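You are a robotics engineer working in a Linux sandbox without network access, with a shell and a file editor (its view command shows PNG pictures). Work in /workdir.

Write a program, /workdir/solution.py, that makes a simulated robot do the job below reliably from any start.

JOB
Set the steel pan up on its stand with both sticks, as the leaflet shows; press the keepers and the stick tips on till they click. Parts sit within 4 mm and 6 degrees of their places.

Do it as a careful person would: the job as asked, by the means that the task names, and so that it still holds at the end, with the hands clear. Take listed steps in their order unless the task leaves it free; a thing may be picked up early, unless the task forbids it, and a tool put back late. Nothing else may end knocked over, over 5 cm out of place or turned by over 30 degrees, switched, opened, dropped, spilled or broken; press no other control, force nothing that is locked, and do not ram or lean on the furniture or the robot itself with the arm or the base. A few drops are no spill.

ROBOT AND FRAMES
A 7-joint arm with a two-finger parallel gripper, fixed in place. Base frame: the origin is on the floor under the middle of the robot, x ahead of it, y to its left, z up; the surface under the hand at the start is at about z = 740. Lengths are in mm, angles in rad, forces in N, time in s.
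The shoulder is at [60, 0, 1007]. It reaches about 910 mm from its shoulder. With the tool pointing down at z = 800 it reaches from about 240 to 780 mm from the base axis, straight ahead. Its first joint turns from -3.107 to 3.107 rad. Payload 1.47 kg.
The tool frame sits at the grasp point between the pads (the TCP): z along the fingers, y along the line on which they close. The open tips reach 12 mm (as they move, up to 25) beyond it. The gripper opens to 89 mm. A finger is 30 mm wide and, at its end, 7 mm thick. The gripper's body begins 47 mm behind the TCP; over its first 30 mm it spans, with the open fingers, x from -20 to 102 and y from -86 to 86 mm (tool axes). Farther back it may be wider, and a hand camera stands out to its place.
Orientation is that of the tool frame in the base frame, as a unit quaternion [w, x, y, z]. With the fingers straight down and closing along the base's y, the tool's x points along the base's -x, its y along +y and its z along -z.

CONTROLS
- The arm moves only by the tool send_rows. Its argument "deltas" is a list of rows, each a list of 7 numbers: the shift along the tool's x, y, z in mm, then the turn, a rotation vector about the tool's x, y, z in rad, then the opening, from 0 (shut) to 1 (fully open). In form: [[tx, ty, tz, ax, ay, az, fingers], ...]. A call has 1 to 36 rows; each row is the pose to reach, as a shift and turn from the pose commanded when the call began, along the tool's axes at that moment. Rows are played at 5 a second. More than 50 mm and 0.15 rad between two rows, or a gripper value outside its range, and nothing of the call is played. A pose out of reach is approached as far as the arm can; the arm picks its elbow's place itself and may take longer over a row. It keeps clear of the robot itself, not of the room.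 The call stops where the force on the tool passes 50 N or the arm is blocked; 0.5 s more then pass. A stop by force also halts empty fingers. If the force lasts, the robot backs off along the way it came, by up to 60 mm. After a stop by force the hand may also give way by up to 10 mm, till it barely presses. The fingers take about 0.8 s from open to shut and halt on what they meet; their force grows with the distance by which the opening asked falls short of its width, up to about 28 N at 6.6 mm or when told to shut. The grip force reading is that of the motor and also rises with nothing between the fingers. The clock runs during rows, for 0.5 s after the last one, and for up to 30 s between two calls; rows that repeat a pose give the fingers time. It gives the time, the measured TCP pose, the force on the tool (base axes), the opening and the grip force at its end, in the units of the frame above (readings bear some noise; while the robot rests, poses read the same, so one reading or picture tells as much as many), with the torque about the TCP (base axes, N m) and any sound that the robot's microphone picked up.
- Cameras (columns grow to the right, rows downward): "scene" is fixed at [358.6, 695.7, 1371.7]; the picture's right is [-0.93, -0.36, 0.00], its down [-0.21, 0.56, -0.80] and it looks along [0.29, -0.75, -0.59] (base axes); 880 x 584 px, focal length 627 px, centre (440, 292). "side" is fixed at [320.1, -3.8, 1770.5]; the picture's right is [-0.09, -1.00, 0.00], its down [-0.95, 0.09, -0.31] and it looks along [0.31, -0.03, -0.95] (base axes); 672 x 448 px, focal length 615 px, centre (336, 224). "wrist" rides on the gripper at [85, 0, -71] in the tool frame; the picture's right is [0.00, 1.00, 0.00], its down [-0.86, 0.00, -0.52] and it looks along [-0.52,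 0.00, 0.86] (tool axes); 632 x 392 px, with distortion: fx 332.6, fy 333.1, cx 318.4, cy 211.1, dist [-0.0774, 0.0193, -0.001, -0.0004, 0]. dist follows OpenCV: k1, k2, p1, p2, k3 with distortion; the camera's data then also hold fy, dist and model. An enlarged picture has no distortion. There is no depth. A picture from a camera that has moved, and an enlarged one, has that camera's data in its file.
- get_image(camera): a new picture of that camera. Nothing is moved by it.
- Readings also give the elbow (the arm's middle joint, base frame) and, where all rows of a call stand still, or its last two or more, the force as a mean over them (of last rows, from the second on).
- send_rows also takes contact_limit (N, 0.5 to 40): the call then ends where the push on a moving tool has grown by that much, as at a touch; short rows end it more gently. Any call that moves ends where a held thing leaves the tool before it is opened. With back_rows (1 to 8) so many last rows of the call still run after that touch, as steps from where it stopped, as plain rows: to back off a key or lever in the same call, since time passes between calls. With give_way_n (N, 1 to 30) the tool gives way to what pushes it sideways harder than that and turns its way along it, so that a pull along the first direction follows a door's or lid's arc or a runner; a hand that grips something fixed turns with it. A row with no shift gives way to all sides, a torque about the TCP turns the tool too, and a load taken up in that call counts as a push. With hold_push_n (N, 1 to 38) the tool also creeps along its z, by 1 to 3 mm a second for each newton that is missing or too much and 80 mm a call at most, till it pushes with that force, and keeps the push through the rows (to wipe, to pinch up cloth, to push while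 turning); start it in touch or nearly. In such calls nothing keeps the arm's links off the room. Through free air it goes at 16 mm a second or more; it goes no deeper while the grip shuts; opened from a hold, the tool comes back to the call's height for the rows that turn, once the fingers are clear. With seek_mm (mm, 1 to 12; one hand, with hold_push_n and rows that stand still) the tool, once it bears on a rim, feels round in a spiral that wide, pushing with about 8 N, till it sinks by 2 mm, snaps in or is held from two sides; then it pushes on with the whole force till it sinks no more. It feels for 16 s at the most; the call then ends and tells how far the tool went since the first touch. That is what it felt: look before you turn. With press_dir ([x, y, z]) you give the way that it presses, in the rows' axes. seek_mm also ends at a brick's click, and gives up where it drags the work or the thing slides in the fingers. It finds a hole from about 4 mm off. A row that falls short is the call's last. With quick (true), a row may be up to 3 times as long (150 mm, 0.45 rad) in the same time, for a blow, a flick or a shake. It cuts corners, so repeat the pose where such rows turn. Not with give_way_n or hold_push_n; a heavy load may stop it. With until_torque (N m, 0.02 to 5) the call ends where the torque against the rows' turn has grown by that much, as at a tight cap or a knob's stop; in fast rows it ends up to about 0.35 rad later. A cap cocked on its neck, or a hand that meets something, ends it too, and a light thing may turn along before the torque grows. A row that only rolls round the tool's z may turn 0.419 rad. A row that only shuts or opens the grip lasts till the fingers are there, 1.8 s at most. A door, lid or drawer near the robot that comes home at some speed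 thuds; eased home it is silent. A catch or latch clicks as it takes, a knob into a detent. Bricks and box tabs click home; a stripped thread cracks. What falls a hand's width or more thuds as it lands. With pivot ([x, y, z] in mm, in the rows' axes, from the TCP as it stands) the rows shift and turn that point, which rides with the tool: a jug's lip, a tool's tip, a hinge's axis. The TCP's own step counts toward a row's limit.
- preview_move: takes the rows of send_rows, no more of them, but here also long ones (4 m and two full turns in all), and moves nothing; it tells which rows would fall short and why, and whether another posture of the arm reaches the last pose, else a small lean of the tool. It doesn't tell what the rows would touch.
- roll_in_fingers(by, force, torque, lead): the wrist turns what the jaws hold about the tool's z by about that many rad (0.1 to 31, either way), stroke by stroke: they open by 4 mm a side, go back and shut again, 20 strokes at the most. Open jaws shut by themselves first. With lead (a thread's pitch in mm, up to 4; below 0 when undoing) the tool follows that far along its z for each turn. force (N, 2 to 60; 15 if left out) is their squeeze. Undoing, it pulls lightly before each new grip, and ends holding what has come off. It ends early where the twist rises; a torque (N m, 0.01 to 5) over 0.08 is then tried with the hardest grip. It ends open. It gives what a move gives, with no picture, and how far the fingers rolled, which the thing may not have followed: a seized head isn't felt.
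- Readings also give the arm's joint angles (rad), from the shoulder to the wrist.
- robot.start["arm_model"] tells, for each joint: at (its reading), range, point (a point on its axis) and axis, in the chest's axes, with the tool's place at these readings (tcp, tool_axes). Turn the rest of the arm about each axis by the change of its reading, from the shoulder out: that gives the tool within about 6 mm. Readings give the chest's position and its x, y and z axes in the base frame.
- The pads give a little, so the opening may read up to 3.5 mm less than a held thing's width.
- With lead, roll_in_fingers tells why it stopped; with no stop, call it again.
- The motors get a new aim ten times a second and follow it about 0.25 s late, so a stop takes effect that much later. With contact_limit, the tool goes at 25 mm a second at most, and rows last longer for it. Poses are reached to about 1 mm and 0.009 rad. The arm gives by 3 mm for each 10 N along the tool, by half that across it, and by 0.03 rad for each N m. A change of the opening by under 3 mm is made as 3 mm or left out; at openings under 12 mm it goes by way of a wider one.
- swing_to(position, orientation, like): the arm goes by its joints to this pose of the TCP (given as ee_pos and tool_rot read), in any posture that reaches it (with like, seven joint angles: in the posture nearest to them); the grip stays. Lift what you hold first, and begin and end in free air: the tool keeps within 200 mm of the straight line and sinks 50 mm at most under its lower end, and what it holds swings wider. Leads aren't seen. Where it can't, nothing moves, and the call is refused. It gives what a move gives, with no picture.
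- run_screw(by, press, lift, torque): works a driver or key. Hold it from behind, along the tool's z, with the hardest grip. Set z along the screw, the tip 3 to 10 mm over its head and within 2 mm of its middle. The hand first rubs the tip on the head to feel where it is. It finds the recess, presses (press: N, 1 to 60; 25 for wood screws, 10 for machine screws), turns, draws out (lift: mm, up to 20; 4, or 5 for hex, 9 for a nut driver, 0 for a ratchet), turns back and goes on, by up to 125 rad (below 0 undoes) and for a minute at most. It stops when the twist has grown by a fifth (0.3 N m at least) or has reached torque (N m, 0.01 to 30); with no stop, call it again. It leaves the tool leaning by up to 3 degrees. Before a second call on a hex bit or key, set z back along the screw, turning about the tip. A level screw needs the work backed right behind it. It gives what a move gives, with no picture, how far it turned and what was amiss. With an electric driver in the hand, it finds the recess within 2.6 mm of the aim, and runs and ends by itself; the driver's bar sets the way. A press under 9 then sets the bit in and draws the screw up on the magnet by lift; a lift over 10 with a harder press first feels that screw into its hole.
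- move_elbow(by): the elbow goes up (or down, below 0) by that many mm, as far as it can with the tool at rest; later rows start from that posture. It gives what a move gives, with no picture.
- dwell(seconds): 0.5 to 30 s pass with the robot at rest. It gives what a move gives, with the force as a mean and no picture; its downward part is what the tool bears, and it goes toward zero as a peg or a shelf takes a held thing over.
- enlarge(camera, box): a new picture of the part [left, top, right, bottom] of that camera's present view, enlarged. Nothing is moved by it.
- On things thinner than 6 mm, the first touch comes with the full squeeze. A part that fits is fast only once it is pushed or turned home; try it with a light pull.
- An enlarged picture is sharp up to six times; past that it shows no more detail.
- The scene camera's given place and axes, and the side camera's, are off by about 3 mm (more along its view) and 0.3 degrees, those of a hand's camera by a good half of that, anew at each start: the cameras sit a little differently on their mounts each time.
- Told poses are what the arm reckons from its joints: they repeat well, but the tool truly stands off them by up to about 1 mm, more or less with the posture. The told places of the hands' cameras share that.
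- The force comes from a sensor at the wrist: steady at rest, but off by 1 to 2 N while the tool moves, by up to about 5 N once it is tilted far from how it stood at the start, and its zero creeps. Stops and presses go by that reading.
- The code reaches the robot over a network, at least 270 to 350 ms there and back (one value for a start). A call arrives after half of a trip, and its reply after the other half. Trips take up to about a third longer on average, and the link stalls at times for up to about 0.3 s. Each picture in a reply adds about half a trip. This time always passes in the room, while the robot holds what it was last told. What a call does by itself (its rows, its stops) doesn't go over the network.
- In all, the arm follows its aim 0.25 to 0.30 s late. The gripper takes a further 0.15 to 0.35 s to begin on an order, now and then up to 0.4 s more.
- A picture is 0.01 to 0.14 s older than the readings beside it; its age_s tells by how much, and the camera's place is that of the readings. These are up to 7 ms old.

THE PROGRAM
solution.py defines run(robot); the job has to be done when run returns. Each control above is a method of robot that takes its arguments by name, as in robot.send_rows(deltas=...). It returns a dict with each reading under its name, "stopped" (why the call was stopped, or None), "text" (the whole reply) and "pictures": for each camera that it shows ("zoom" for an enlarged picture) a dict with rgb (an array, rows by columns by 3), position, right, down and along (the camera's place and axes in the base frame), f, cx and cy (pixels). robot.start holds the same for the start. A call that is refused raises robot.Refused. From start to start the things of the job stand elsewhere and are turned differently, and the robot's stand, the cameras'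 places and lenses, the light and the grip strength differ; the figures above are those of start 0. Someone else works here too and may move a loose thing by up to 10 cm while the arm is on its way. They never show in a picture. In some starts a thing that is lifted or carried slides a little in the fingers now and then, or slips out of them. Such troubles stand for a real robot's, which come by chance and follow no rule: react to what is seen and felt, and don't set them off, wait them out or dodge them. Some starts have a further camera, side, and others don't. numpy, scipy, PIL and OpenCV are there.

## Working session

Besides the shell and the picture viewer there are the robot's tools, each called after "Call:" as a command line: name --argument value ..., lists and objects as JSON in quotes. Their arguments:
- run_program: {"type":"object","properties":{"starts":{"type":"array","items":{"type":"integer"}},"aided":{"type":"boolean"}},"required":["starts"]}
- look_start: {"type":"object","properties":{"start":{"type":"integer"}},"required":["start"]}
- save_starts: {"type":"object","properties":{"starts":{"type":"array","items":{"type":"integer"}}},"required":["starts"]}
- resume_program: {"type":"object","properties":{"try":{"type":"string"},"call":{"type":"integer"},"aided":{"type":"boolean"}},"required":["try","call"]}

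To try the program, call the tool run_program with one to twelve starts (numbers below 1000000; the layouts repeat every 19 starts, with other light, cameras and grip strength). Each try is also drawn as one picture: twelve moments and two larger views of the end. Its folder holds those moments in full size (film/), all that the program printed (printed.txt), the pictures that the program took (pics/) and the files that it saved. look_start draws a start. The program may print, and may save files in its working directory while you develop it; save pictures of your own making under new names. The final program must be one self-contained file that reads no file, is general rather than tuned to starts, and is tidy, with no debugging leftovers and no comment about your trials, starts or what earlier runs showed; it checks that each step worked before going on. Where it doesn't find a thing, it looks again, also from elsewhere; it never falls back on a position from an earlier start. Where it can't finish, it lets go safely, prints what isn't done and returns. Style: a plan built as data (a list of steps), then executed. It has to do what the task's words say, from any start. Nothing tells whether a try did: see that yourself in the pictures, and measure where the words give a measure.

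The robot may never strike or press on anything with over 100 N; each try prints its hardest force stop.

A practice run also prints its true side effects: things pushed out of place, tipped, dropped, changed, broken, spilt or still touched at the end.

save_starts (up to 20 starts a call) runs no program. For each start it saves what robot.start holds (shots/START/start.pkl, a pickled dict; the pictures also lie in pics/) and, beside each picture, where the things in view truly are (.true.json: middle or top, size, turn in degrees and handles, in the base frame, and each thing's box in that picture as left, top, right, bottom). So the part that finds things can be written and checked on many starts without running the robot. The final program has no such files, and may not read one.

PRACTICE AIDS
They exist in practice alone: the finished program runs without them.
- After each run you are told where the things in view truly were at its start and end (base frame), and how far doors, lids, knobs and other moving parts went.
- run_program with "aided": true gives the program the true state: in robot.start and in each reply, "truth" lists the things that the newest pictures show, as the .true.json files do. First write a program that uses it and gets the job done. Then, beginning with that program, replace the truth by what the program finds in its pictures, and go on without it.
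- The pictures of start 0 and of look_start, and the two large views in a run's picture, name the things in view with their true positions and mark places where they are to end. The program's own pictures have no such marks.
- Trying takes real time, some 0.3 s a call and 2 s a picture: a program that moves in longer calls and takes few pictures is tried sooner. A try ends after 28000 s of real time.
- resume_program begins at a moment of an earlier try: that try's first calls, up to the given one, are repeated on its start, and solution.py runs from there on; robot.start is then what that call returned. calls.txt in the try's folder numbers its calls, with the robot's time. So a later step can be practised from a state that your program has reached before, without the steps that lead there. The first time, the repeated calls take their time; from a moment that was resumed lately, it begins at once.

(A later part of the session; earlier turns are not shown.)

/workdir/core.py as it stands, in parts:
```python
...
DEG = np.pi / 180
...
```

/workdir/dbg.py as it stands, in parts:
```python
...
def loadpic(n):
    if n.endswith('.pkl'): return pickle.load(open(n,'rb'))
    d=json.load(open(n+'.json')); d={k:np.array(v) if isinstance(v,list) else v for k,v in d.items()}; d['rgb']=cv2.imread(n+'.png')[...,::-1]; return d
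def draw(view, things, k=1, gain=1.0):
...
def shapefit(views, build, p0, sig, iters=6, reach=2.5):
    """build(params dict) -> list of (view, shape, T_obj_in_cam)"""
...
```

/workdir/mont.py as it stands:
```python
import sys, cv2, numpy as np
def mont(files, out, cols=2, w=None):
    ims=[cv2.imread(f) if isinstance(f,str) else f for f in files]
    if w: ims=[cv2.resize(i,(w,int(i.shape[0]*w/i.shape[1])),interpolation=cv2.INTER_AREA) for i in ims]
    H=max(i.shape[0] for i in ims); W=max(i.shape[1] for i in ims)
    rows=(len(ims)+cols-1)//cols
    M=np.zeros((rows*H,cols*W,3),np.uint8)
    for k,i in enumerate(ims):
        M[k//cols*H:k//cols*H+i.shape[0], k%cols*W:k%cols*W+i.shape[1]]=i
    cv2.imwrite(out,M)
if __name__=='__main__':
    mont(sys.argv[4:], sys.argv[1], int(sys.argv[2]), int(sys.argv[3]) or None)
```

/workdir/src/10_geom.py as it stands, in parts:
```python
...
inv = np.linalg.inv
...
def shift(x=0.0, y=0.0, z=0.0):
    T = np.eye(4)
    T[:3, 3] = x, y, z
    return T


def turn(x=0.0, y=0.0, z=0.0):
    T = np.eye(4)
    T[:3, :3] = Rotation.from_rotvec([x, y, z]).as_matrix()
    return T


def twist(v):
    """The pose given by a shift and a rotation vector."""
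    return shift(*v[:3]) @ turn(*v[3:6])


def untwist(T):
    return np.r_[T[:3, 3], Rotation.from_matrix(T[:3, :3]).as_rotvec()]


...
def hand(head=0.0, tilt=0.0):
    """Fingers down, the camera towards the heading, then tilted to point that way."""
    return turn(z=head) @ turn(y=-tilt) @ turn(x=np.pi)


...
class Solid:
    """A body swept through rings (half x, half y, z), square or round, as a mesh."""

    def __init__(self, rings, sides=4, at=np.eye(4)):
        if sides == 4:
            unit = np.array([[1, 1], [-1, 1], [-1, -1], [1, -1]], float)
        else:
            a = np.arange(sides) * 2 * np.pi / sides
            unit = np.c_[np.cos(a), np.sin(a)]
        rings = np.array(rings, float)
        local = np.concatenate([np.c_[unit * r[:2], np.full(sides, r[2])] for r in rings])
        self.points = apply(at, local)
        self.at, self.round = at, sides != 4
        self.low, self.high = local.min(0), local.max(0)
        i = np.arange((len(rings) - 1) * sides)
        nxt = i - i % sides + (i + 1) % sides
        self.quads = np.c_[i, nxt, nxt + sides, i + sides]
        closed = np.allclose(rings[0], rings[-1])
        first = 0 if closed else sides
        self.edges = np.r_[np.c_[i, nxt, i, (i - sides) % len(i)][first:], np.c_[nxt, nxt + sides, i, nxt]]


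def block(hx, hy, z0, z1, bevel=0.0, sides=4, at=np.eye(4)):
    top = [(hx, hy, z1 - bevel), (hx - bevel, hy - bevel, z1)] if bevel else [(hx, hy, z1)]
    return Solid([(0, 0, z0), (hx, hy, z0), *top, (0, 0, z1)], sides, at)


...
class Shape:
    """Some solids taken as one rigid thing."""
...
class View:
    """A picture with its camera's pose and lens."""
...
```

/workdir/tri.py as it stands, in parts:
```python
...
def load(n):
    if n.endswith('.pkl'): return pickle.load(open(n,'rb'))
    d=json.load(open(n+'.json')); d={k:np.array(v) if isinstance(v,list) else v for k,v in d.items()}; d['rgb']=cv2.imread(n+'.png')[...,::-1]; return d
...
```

View /workdir/v/a.png

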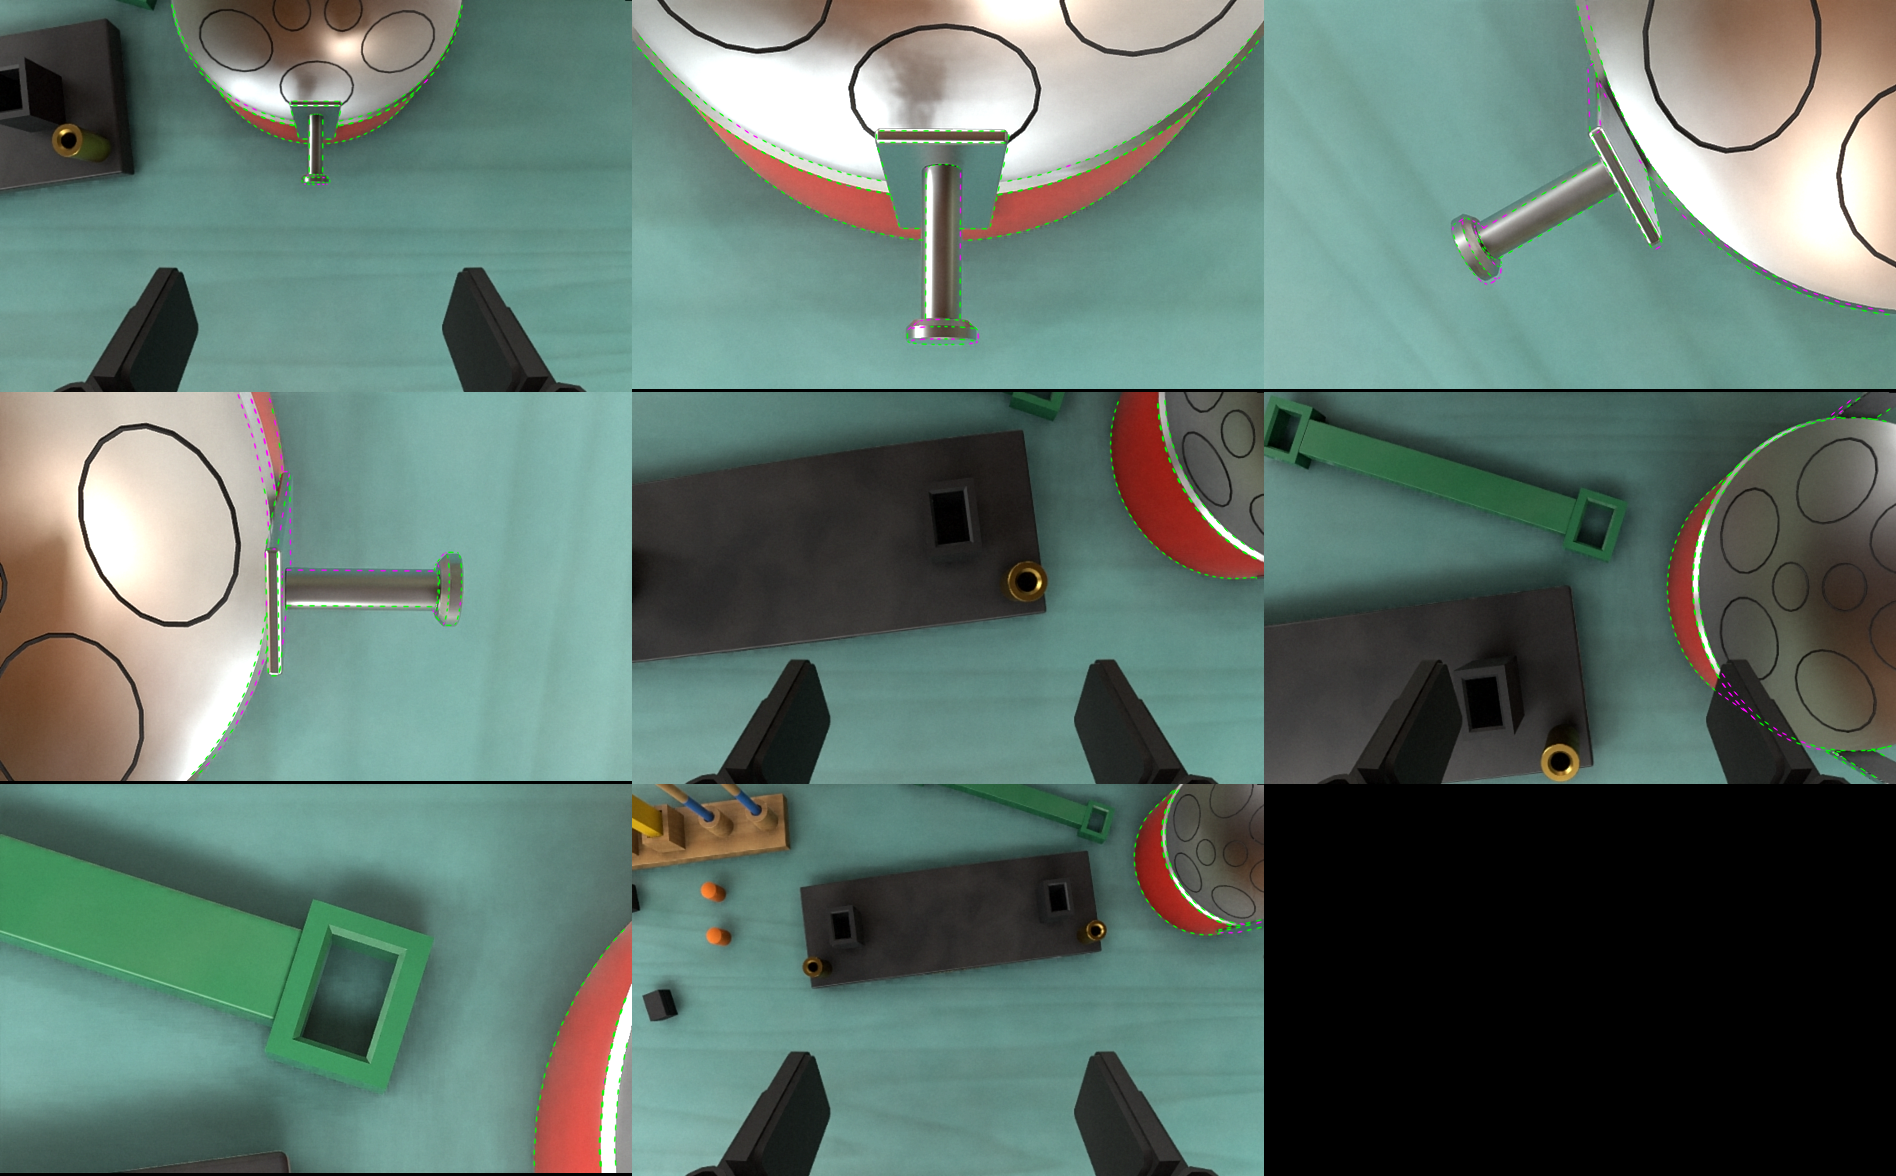

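View /workdir/v/c.png

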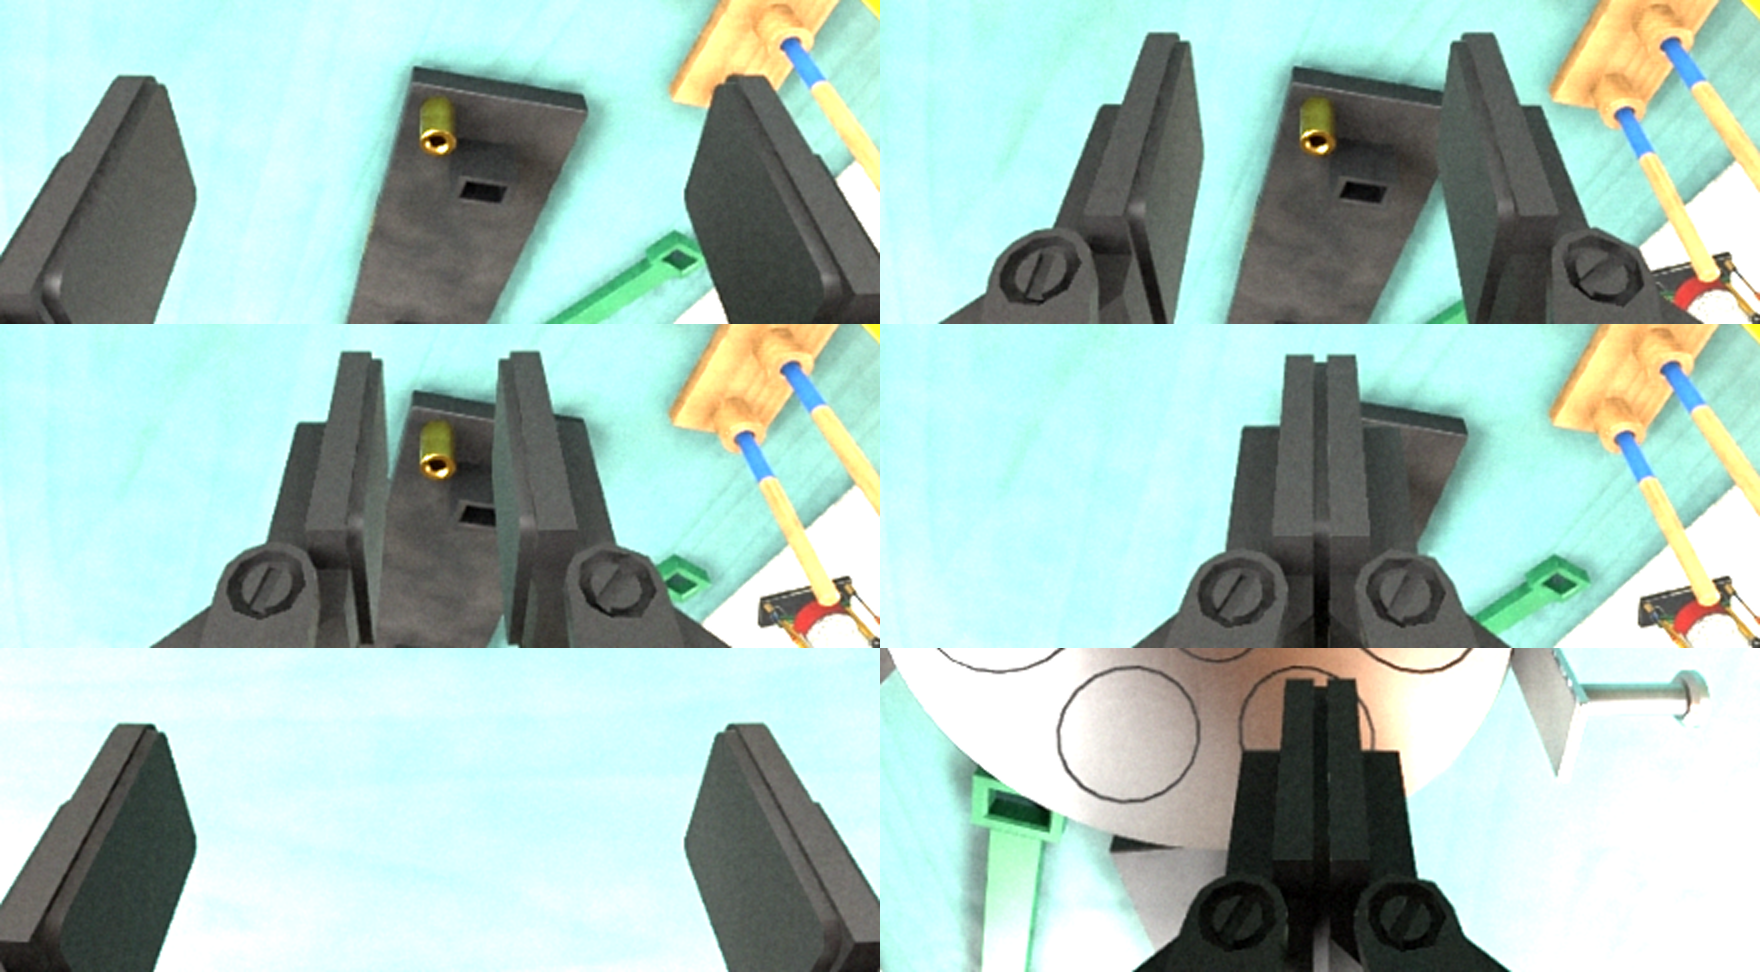

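```bash
cd /workdir; python3 - <<'E'
s=open('src/10_geom.py').read()
s=s.replace('''    """A body swept through rings (half x, half y, z), square or round, as a mesh."""

    def __init__(self, rings, sides=4, at=np.eye(4)):
        if sides == 4:
''','''    """A body swept through rings (half x, half y, z), square or round, as a mesh."""

    def __init__(self, rings, sides=4, at=np.eye(4), corner=0.0):
        if corner:
            a = (np.arange(4)[:, None] + np.linspace(0.01, 0.99, 5)).ravel() * np.pi / 2
            arc, radius = np.c_[np.cos(a), np.sin(a)], corner / np.array(rings[1][:2])
            unit, sides = np.sign(arc) * (1 - radius) + arc * radius, len(a)
        elif sides == 4:
''').replace("self.at, self.round = at, sides != 4","self.at = at")
s=s.replace('''def block(hx, hy, z0, z1, bevel=0.0, sides=4, at=np.eye(4)):''','''def block(hx, hy, z0, z1, bevel=0.0, sides=4, at=np.eye(4), corner=0.0):''').replace("(0, 0, z1)], sides, at)","(0, 0, z1)], sides, at, corner)")
open('src/10_geom.py','w').write(s)
E
cat src/10_geom.py src/20_fit.py > core.py
cat > m_fing.py <<'E'
from dbg import *
def tipz(w): return np.sqrt(55**2-(w/2-9)**2)-29.85
def fingers(p,w):
    S=[]
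    for s in (0,np.pi):
        at=turn(z=s)@shift(0,w/2+p['g'],tipz(w)+p['dz'])@turn(x=-np.pi/2)  # local z outward, local y back along the finger
        S.append(block(p['pw'],p['pl'],0,p['pt'],at=at@shift(0,p['pl']+p['p0']),corner=p['pc']))
        S.append(block(p['fw'],p['fl'],p['pt'],p['ft'],at=at@shift(0,p['fl']+p['f0']),corner=p['fc']))
        S.append(block(p['bw'],20,p['ft'],p['bt'],at=at@shift(0,20+p['b0'])))
    return Shape(*S)
def tool(s):
    w,x,y,z=s['tool_rot']; T=shift(*s['ee_pos']); T[:3,:3]=Rotation.from_quat([x,y,z,w]).as_matrix(); return T
S=[pickle.load(open(f'shots/{i}/start.pkl','rb')) for i in range(19)]
V=[View(s['pictures']['wrist']) for s in S]
M=np.array([untwist(inv(tool(s))@v.pose) for s,v in zip(S,V)]); print(M.mean(0).tolist(),M.std(0).tolist())
MOUNT=twist(M.mean(0)); print(np.round(MOUNT,4).tolist())
W=[89]*19; K=list(range(19))
for n,w in [('004_start0/w45',45.1),('004_start0/w20',20.5),('004_start0/w0',0),('005_start0/held',0),('003_start0/plinth',89),('004_start0/pre',25)]:
    V.append(View(loadpic(f'runs/{n}.pkl'))); W.append(w); K.append(0)
p0=dict(g=0,dz=0,pw=15,pl=19,pt=1.2,p0=0,pc=3,fw=16,fl=20.5,ft=6.5,f0=-.5,fc=4,bw=7,bt=14,b0=13)
sig={k:.7 for k in p0}; sig.update(g=.05,dz=.05,p0=.3,pt=.3,bt=1.5,b0=2,pw=.1,bw=.3)
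for i in range(19):
    for j in range(6): p0[f'c{i}_{j}']=0; sig[f'c{i}_{j}']=[1.2,1.2,1.8,.002,.002,.002][j]
def build(p):
    F={w:fingers(p,w) for w in set(W)}
    return [(v,F[w],inv(MOUNT@twist([p[f'c{k}_{j}'] for j in range(6)]))) for v,w,k in zip(V,W,K)]
p,b=shapefit(V,build,p0,sig,5,2)
print({k:round(float(v),2) for k,v in p.items() if '_' not in k})
C=np.array([[p[f'c{k}_{j}']*(1 if j<3 else 1000) for j in range(6)] for k in range(19)]); print(C, C.mean(0), C.std(0))
mont([draw(v,[(s,T)],2,2.5)[460:,160:1100] for v,s,T in [b[i] for i in (0,3,5,7,19,20,21,24)]],'v/a.png',2)
E
time python3 m_fing.py
```

```text
[85.03682479691615, -0.01624986645350398, -70.58424855937508, -0.42628481525352346, -0.4257491114240835, 1.5286968232434879] [0.2250646153448887, 0.13781506551366654, 0.1203241396670473, 0.0013863666744243829, 0.0013735629390852172, 0.0010833343453512704]
[[-0.0001, -0.8558, -0.5172, 85.0368], [1.0, -0.0003, 0.0003, -0.0162], [-0.0004, -0.5172, 0.8558, -70.5842], [0.0, 0.0, 0.0, 1.0]]
support 0.7516999341960956
{'g': -0.04, 'dz': -0.02, 'pw': 14.69, 'pl': 18.69, 'pt': 1.99, 'p0': 0.52, 'pc': 2.75, 'fw': 15.99, 'fl': 19.54, 'ft': 7.03, 'f0': -0.0, 'fc': 2.81, 'bw': 7.53, 'bt': 14.13, 'b0': 10.64}
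[[-0.48 -0.57  1.86  0.75 -1.63  0.06]
 [-0.44 -1.05  1.5   0.73  0.35  0.02]
 [-0.33 -1.26 -0.2   0.63 -0.54 -0.93]
 [-0.37 -0.77  2.85  0.53 -0.5   0.53]
 [ 0.4  -0.43 -0.66 -0.17 -0.06 -0.01]
 [-0.88 -1.23 -2.32  0.32 -0.44  0.51]
 [ 0.32 -0.03  3.26  0.56 -0.24 -0.22]
 [ 1.19 -0.01  0.73  0.42  0.27 -0.63]
 [-1.13  0.46  1.19  0.35  0.17 -0.38]
 [-0.17  0.85  0.57  0.2   0.12 -0.41]
 [-0.54 -0.31  1.45  0.46  0.16  0.04]
 [ 0.55  0.08  1.82  0.38  0.32 -0.56]
 [-0.02 -0.75  2.08  0.67  0.43 -0.22]
 [ 0.95  0.75  1.01  0.03  0.04 -0.37]
 [ 0.36 -1.31 -2.02  0.36  0.2   0.38]
 [ 0.31  0.21  2.12  0.3   0.01  0.23]
 [-1.54  0.02 -1.07  0.22 -0.65 -0.1 ]
 [ 0.74 -1.    0.72  0.46  0.11  0.14]
 [-0.39  0.18  0.22  0.34  0.01  0.52]] [-0.08 -0.33  0.79  0.4  -0.1  -0.07] [0.69 0.66 1.48 0.23 0.48 0.4 ]
real	0m6.170s
user	0m6.761s
sys	0m0.517s
```

View /workdir/v/a.png

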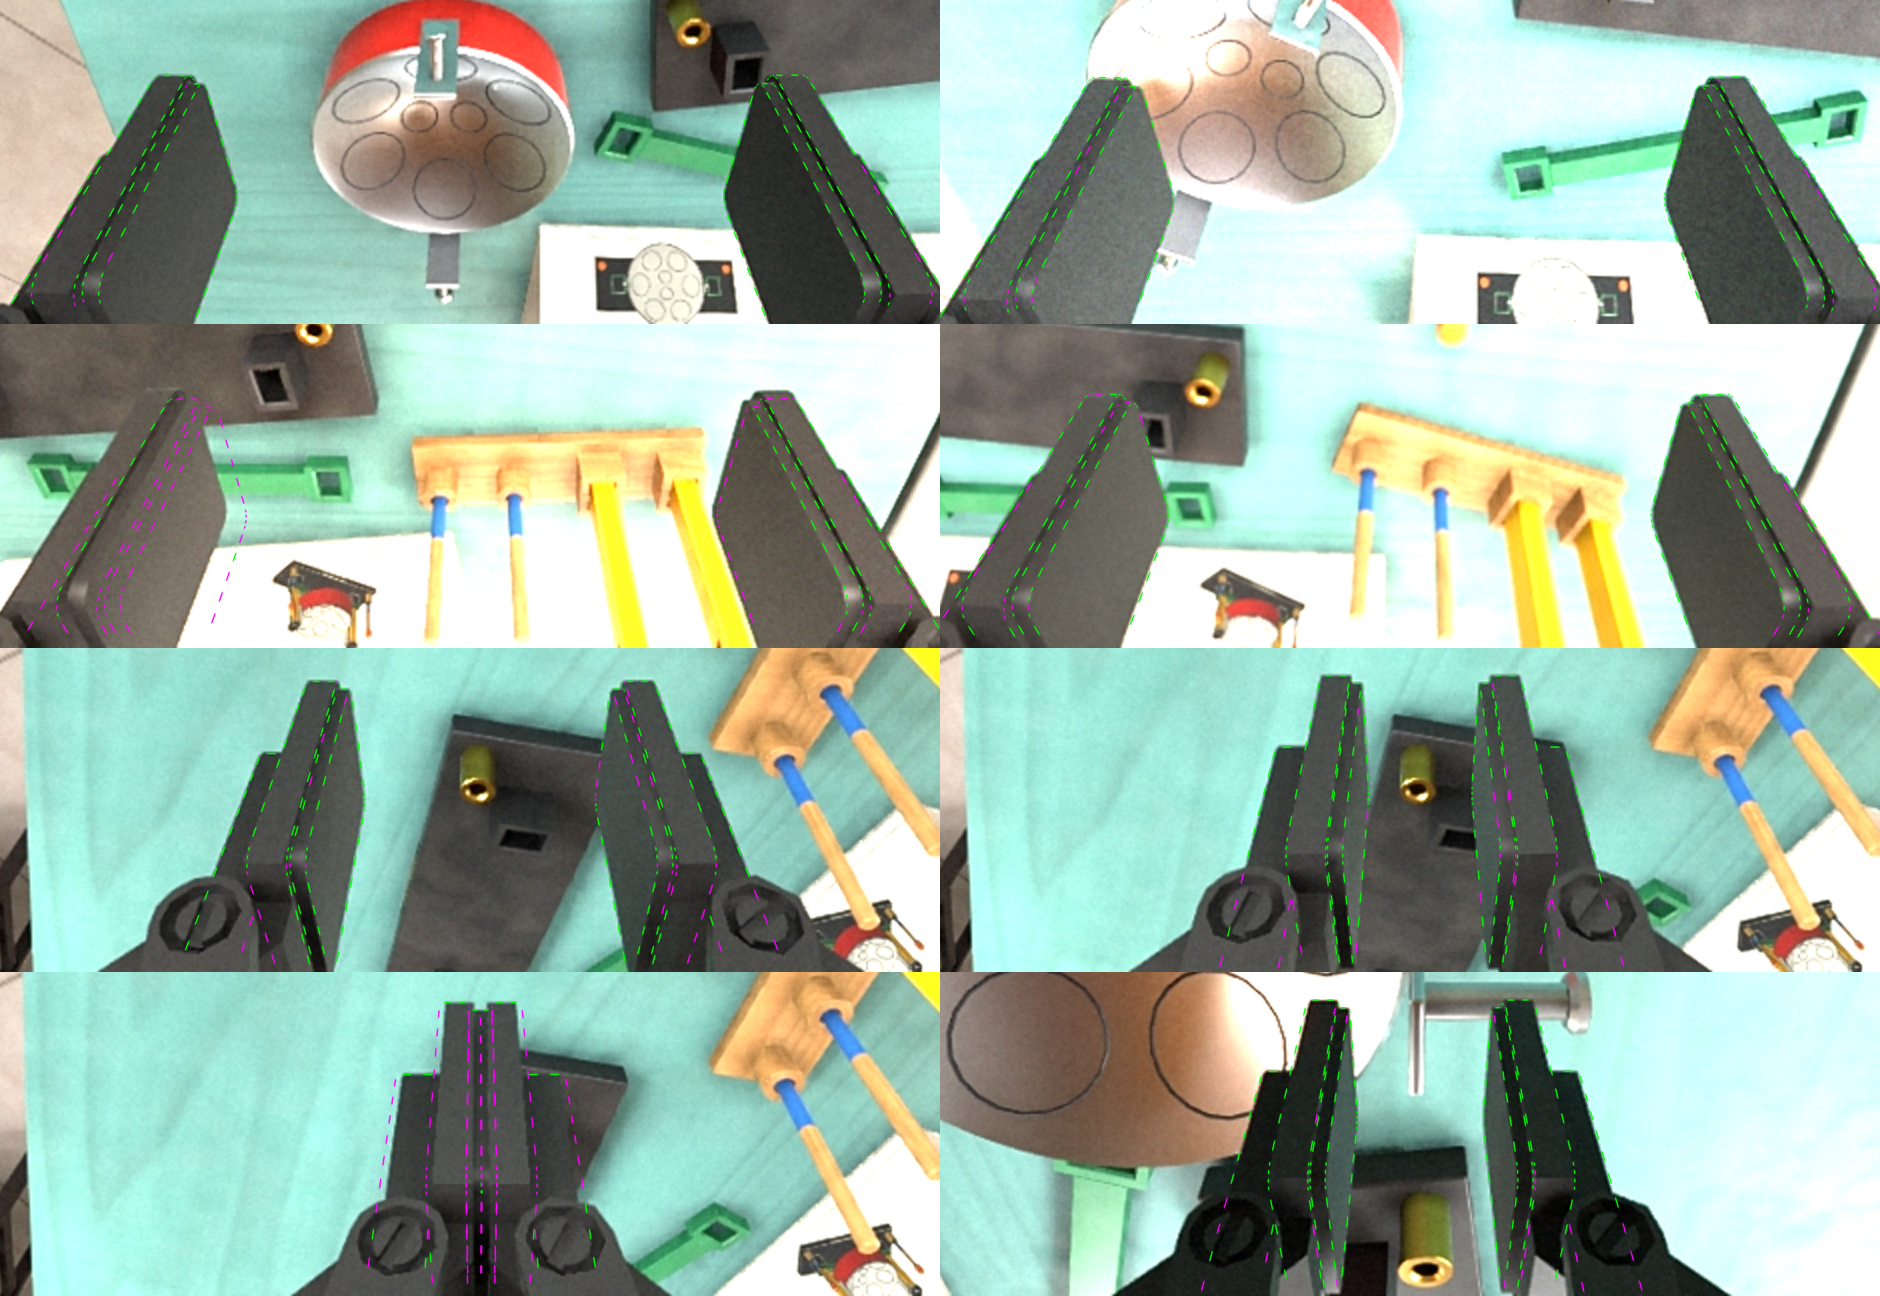

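```bash
cd /workdir; cat > reach.py <<'E'
from dbg import *
def stretch(T):
    d=T[:3,3]-247*T[:3,2]-[60,0,1007]; al=d@T[:3,2]; return np.hypot(al,np.sqrt(d@d-al*al)-76)
def things(i):
    th={}
    for c in ['scene','side','wrist']:
        for t in json.load(open(f'shots/{i}/pics/000_{c}.true.json'))['things']: th[(t['name'],tuple(t['centre']))]=t
    return list(th.values())
if __name__=='__main__':
  for i in range(19):
    out=[]
    for t in things(i):
        x,y,_=t['centre']; n=t['name'].split()[-1]; az=np.arctan2(y,x-60)
        if n=='post': f=lambda a: shift(x,y,918-24+30)@hand((t['yaw']+90)*DEG,a*DEG)@shift(z=-6)
        elif n=='stick': f=lambda a: shift(x,y,887-20+30)@hand(az,a*DEG)@shift(z=-6)
        elif n=='brace': f=lambda a: shift(x,y,741)@turn(z=t['yaw']*DEG)@shift(40*np.sign(y))@turn(x=a*DEG)@hand(0,0)@shift(z=-25)
        elif n in('keeper','tip'): f=lambda a: shift(x,y,741)@hand(az,a*DEG)@shift(z=-25)
        else: continue
        out.append((n,next((a for a in range(0,70) if stretch(f(a))<642),None)))
    print(i,sorted(out))
E
python3 reach.py
```

```text
0 [('brace', 0), ('keeper', 0), ('keeper', 0), ('post', 5), ('post', 11), ('stick', 0), ('stick', 0), ('tip', 0), ('tip', 0)]
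1 [('brace', 0), ('keeper', 0), ('keeper', 0), ('post', 8), ('post', 20), ('stick', 0), ('stick', 0), ('tip', 0), ('tip', 0)]
2 [('brace', 0), ('keeper', 0), ('keeper', 0), ('post', 8), ('post', 15), ('stick', 0), ('stick', 0), ('tip', 0), ('tip', 0)]
3 [('brace', 0), ('keeper', 0), ('keeper', 0), ('post', 12), ('post', 22), ('stick', 0), ('stick', 2), ('tip', 0), ('tip', 0)]
4 [('brace', 0), ('keeper', 0), ('keeper', 0), ('post', 16), ('post', 28), ('stick', 0), ('stick', 4), ('tip', 0), ('tip', 0)]
5 [('brace', 0), ('keeper', 0), ('keeper', 0), ('post', 6), ('post', 13), ('stick', 0), ('stick', 0), ('tip', 0), ('tip', 0)]
6 [('brace', 0), ('keeper', 0), ('keeper', 0), ('post', 12), ('post', 21), ('stick', 0), ('stick', 2), ('tip', 0), ('tip', 0)]
7 [('brace', 0), ('keeper', 0), ('keeper', 0), ('post', 18), ('post', 37), ('stick', 0), ('stick', 0), ('tip', 0), ('tip', 0)]
8 [('brace', 0), ('keeper', 0), ('keeper', 0), ('post', 14), ('post', 27), ('stick', 0), ('stick', 1), ('tip', 0), ('tip', 0)]
9 [('brace', 0), ('keeper', 0), ('keeper', 0), ('post', 2), ('post', 7), ('stick', 0), ('stick', 0), ('tip', 0), ('tip', 0)]
10 [('brace', 1), ('keeper', 0), ('keeper', 0), ('post', 6), ('post', 10), ('stick', 0), ('stick', 1), ('tip', 0), ('tip', 0)]
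11 [('brace', 0), ('keeper', 0), ('keeper', 0), ('post', 8), ('post', 15), ('stick', 0), ('stick', 2), ('tip', 0), ('tip', 0)]
12 [('brace', 0), ('keeper', 0), ('keeper', 0), ('post', 0), ('post', 3), ('stick', 0), ('stick', 0), ('tip', 0), ('tip', 0)]
13 [('brace', 0), ('keeper', 0), ('keeper', 0), ('post', 7), ('post', 18), ('stick', 0), ('stick', 0), ('tip', 0), ('tip', 0)]
14 [('brace', 1), ('keeper', 0), ('keeper', 0), ('post', 8), ('post', 17), ('stick', 0), ('stick', 0), ('tip', 0), ('tip', 0)]
15 [('brace', 0), ('keeper', 0), ('keeper', 0), ('post', 10), ('post', 19), ('stick', 0), ('stick', 1), ('tip', 0), ('tip', 0)]
16 [('brace', 0), ('keeper', 0), ('keeper', 0), ('post', 4), ('post', 12), ('stick', 0), ('stick', 0), ('tip', 0), ('tip', 0)]
17 [('brace', 0), ('keeper', 0), ('keeper', 0), ('post', 11), ('post', 24), ('stick', 0), ('stick', 0), ('tip', 0), ('tip', 0)]
18 [('brace', 0), ('keeper', 0), ('keeper', 0), ('post', 0), ('post', 7), ('stick', 0), ('stick', 0), ('tip', 0), ('tip', 0)]
```

```bash
cd /workdir && ls -la && ls runs && cat src/10_geom.py
```

```text
total 92
drwxr-xr-x  8 agent agent  4096 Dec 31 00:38 .
drwxr-xr-x 22 root  root   4096 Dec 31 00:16 ..
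-rw-r--r--  1 agent agent  2716 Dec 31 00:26 base.py
-rw-r--r--  1 agent agent 12318 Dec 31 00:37 core.py
-rw-r--r--  1 agent agent  1787 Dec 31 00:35 dbg.py
-rw-r--r--  1 agent agent  1971 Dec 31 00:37 m_fing.py
-rw-r--r--  1 agent agent  1134 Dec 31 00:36 m_pan.py
-rw-r--r--  1 agent agent  1431 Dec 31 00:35 m_plinth.py
-rw-r--r--  1 agent agent  3508 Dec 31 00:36 m_rest.py
-rw-r--r--  1 agent agent   615 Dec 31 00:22 mont.py
drwxr-xr-x  2 agent agent  4096 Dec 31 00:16 pics
-rw-r--r--  1 agent agent  1028 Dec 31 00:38 reach.py
drwxr-xr-x  7 agent agent  4096 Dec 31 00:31 runs
drwxr-xr-x 21 agent agent  4096 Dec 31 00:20 shots
-rw-r--r--  1 agent agent  4332 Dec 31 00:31 solution.py
drwxr-xr-x  2 agent agent  4096 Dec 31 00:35 src
drwxr-xr-x  3 agent agent  4096 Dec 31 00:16 start0
-rw-r--r--  1 agent agent   936 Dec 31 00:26 tri.py
drwxr-xr-x  2 agent agent  4096 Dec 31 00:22 v
002_start0
003_start0
004_start0
005_start0
006_start0
import cv2
import numpy as np
from scipy.ndimage import gaussian_filter1d, maximum_filter1d
from scipy.spatial.transform import Rotation

DEG = np.pi / 180
UP = np.array([0.0, 0.0, 1.0])
inv = np.linalg.inv


# ---------------------------------------------------------------- poses (4 x 4, mm)

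def shift(x=0.0, y=0.0, z=0.0):
    T = np.eye(4)
    T[:3, 3] = x, y, z
    return T


def turn(x=0.0, y=0.0, z=0.0):
    T = np.eye(4)
    T[:3, :3] = Rotation.from_rotvec([x, y, z]).as_matrix()
    return T


def twist(v):
    """The pose given by a shift and a rotation vector."""
    return shift(*v[:3]) @ turn(*v[3:6])


def untwist(T):
    return np.r_[T[:3, 3], Rotation.from_matrix(T[:3, :3]).as_rotvec()]


def apply(T, points):
    return np.asarray(points, float) @ T[:3, :3].T + T[:3, 3]


def heading(T):
    return np.arctan2(T[1, 0], T[0, 0])


def wrap(angle, period=2 * np.pi):
    return (angle + period / 2) % period - period / 2


def hand(head=0.0, tilt=0.0):
    """Fingers down, the camera towards the heading, then tilted to point that way."""
    return turn(z=head) @ turn(y=-tilt) @ turn(x=np.pi)


# ---------------------------------------------------------------- shapes

class Solid:
    """A body swept through rings (half x, half y, z), square or round, as a mesh."""

    def __init__(self, rings, sides=4, at=np.eye(4), corner=0.0):
        if corner:
            a = (np.arange(4)[:, None] + np.linspace(0.01, 0.99, 5)).ravel() * np.pi / 2
            arc, radius = np.c_[np.cos(a), np.sin(a)], corner / np.array(rings[1][:2])
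            unit, sides = np.sign(arc) * (1 - radius) + arc * radius, len(a)
        elif sides == 4:
            unit = np.array([[1, 1], [-1, 1], [-1, -1], [1, -1]], float)
        else:
            a = np.arange(sides) * 2 * np.pi / sides
            unit = np.c_[np.cos(a), np.sin(a)]
        rings = np.array(rings, float)
        local = np.concatenate([np.c_[unit * r[:2], np.full(sides, r[2])] for r in rings])
        self.points = apply(at, local)
        self.at = at
        self.low, self.high = local.min(0), local.max(0)
        i = np.arange((len(rings) - 1) * sides)
        nxt = i - i % sides + (i + 1) % sides
        self.quads = np.c_[i, nxt, nxt + sides, i + sides]
        closed = np.allclose(rings[0], rings[-1])
        first = 0 if closed else sides
        self.edges = np.r_[np.c_[i, nxt, i, (i - sides) % len(i)][first:], np.c_[nxt, nxt + sides, i, nxt]]


def block(hx, hy, z0, z1, bevel=0.0, sides=4, at=np.eye(4), corner=0.0):
    top = [(hx, hy, z1 - bevel), (hx - bevel, hy - bevel, z1)] if bevel else [(hx, hy, z1)]
    return Solid([(0, 0, z0), (hx, hy, z0), *top, (0, 0, z1)], sides, at, corner)


def sleeve(outer, inner, z0, z1, mouth, sides=4, at=np.eye(4)):
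    """A wall round a hole whose upper rim is bevelled by mouth."""
    flare = (inner[0] + mouth, inner[1] + mouth)
    return Solid([(*outer, z0), (*outer, z1), (*flare, z1), (*inner, z1 - mouth), (*inner, z0), (*outer, z0)],
                 sides, at)


class Shape:
    """Some solids taken as one rigid thing."""

    def __init__(self, *solids):
        self.solids = solids
        v0 = np.cumsum([0] + [len(s.points) for s in solids])
        f0 = np.cumsum([0] + [len(s.quads) for s in solids])
        self.points = P = np.concatenate([s.points for s in solids])
        self.quads = Q = np.concatenate([s.quads + v for s, v in zip(solids, v0)])
        edges = np.concatenate([s.edges + [v, v, f, f] for s, v, f in zip(solids, v0, f0)])
        normals = np.cross(P[Q[:, 2]] - P[Q[:, 0]], P[Q[:, 3]] - P[Q[:, 1]])
        self.normals = normals / np.linalg.norm(normals, axis=1, keepdims=True)
        self.edges = edges
        self.crease = np.sum(self.normals[edges[:, 2]] * self.normals[edges[:, 3]], 1) < np.cos(32 * DEG)
        self.triangles = np.r_[Q[:, :3], Q[:, [0, 2, 3]]]

    def hides(self, T, points):
        """Which of the points lie behind this shape; T and the points are in a camera's frame."""
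        A, B, C = apply(T, self.points)[self.triangles].transpose(1, 0, 2)
        duals = np.stack([np.cross(B, C), np.cross(C, A), np.cross(A, B)])
        volume = np.sum(A * duals[0], 1)
        facing = volume < -1e-3
        weights = (duals[:, facing] / volume[facing, None]) @ points.T
        nearer = weights.sum(0) > 1 + 0.6 / np.linalg.norm(points, axis=1)
        return ((weights.min(0) >= 0) & nearer).any(0)


# ---------------------------------------------------------------- pictures

class View:
    """A picture with its camera's pose and lens."""

    def __init__(self, picture):
        self.rgb = np.asarray(picture["rgb"], np.float32)
        self.size = np.array(self.rgb.shape[1::-1])
        self.pose = shift(*picture["position"])
        axes = np.c_[picture["right"], picture["down"], picture["along"]]
        self.pose[:3, :3] = Rotation.from_matrix(axes).as_matrix()
        self.focal = np.array([picture["f"], picture.get("fy", picture["f"])], float)
        self.centre = np.array([picture["cx"], picture["cy"]], float) - 0.5
        self.dist = np.array(picture.get("dist", np.zeros(5)), float)
        self.covers = []

    def pixels(self, points):
        """Where points given in the camera's frame show."""
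        x, y = np.clip(points[:, :2] / np.maximum(points[:, 2:], 1.0), -3, 3).T
        k1, k2, p1, p2, k3 = self.dist
        r = x * x + y * y
        gain = 1 + r * (k1 + r * (k2 + r * k3))
        bent = np.c_[x * gain + 2 * p1 * x * y + p2 * (r + 2 * x * x), y * gain + 2 * p2 * x * y + p1 * (r + 2 * y * y)]
        return bent * self.focal + self.centre

    def project(self, points):
        return self.pixels(apply(inv(self.pose), np.atleast_2d(points)))

    def on_plane(self, pixels, z):
        """The points at height z that show at these pixels."""
        flat = (np.atleast_2d(pixels) - self.centre) / self.focal
        flat = cv2.undistortPoints(flat[:, None].astype(float), np.eye(3), self.dist)[:, 0]
        rays = np.c_[flat, np.ones(len(flat))] @ self.pose[:3, :3].T
        return self.pose[:3, 3] + rays * ((z - self.pose[2, 3]) / np.minimum(rays[:, 2:], -1e-3))

    def inside(self, pixels, margin=0):
        return ((pixels >= margin) & (pixels <= self.size - 1 - margin)).all(1)
```

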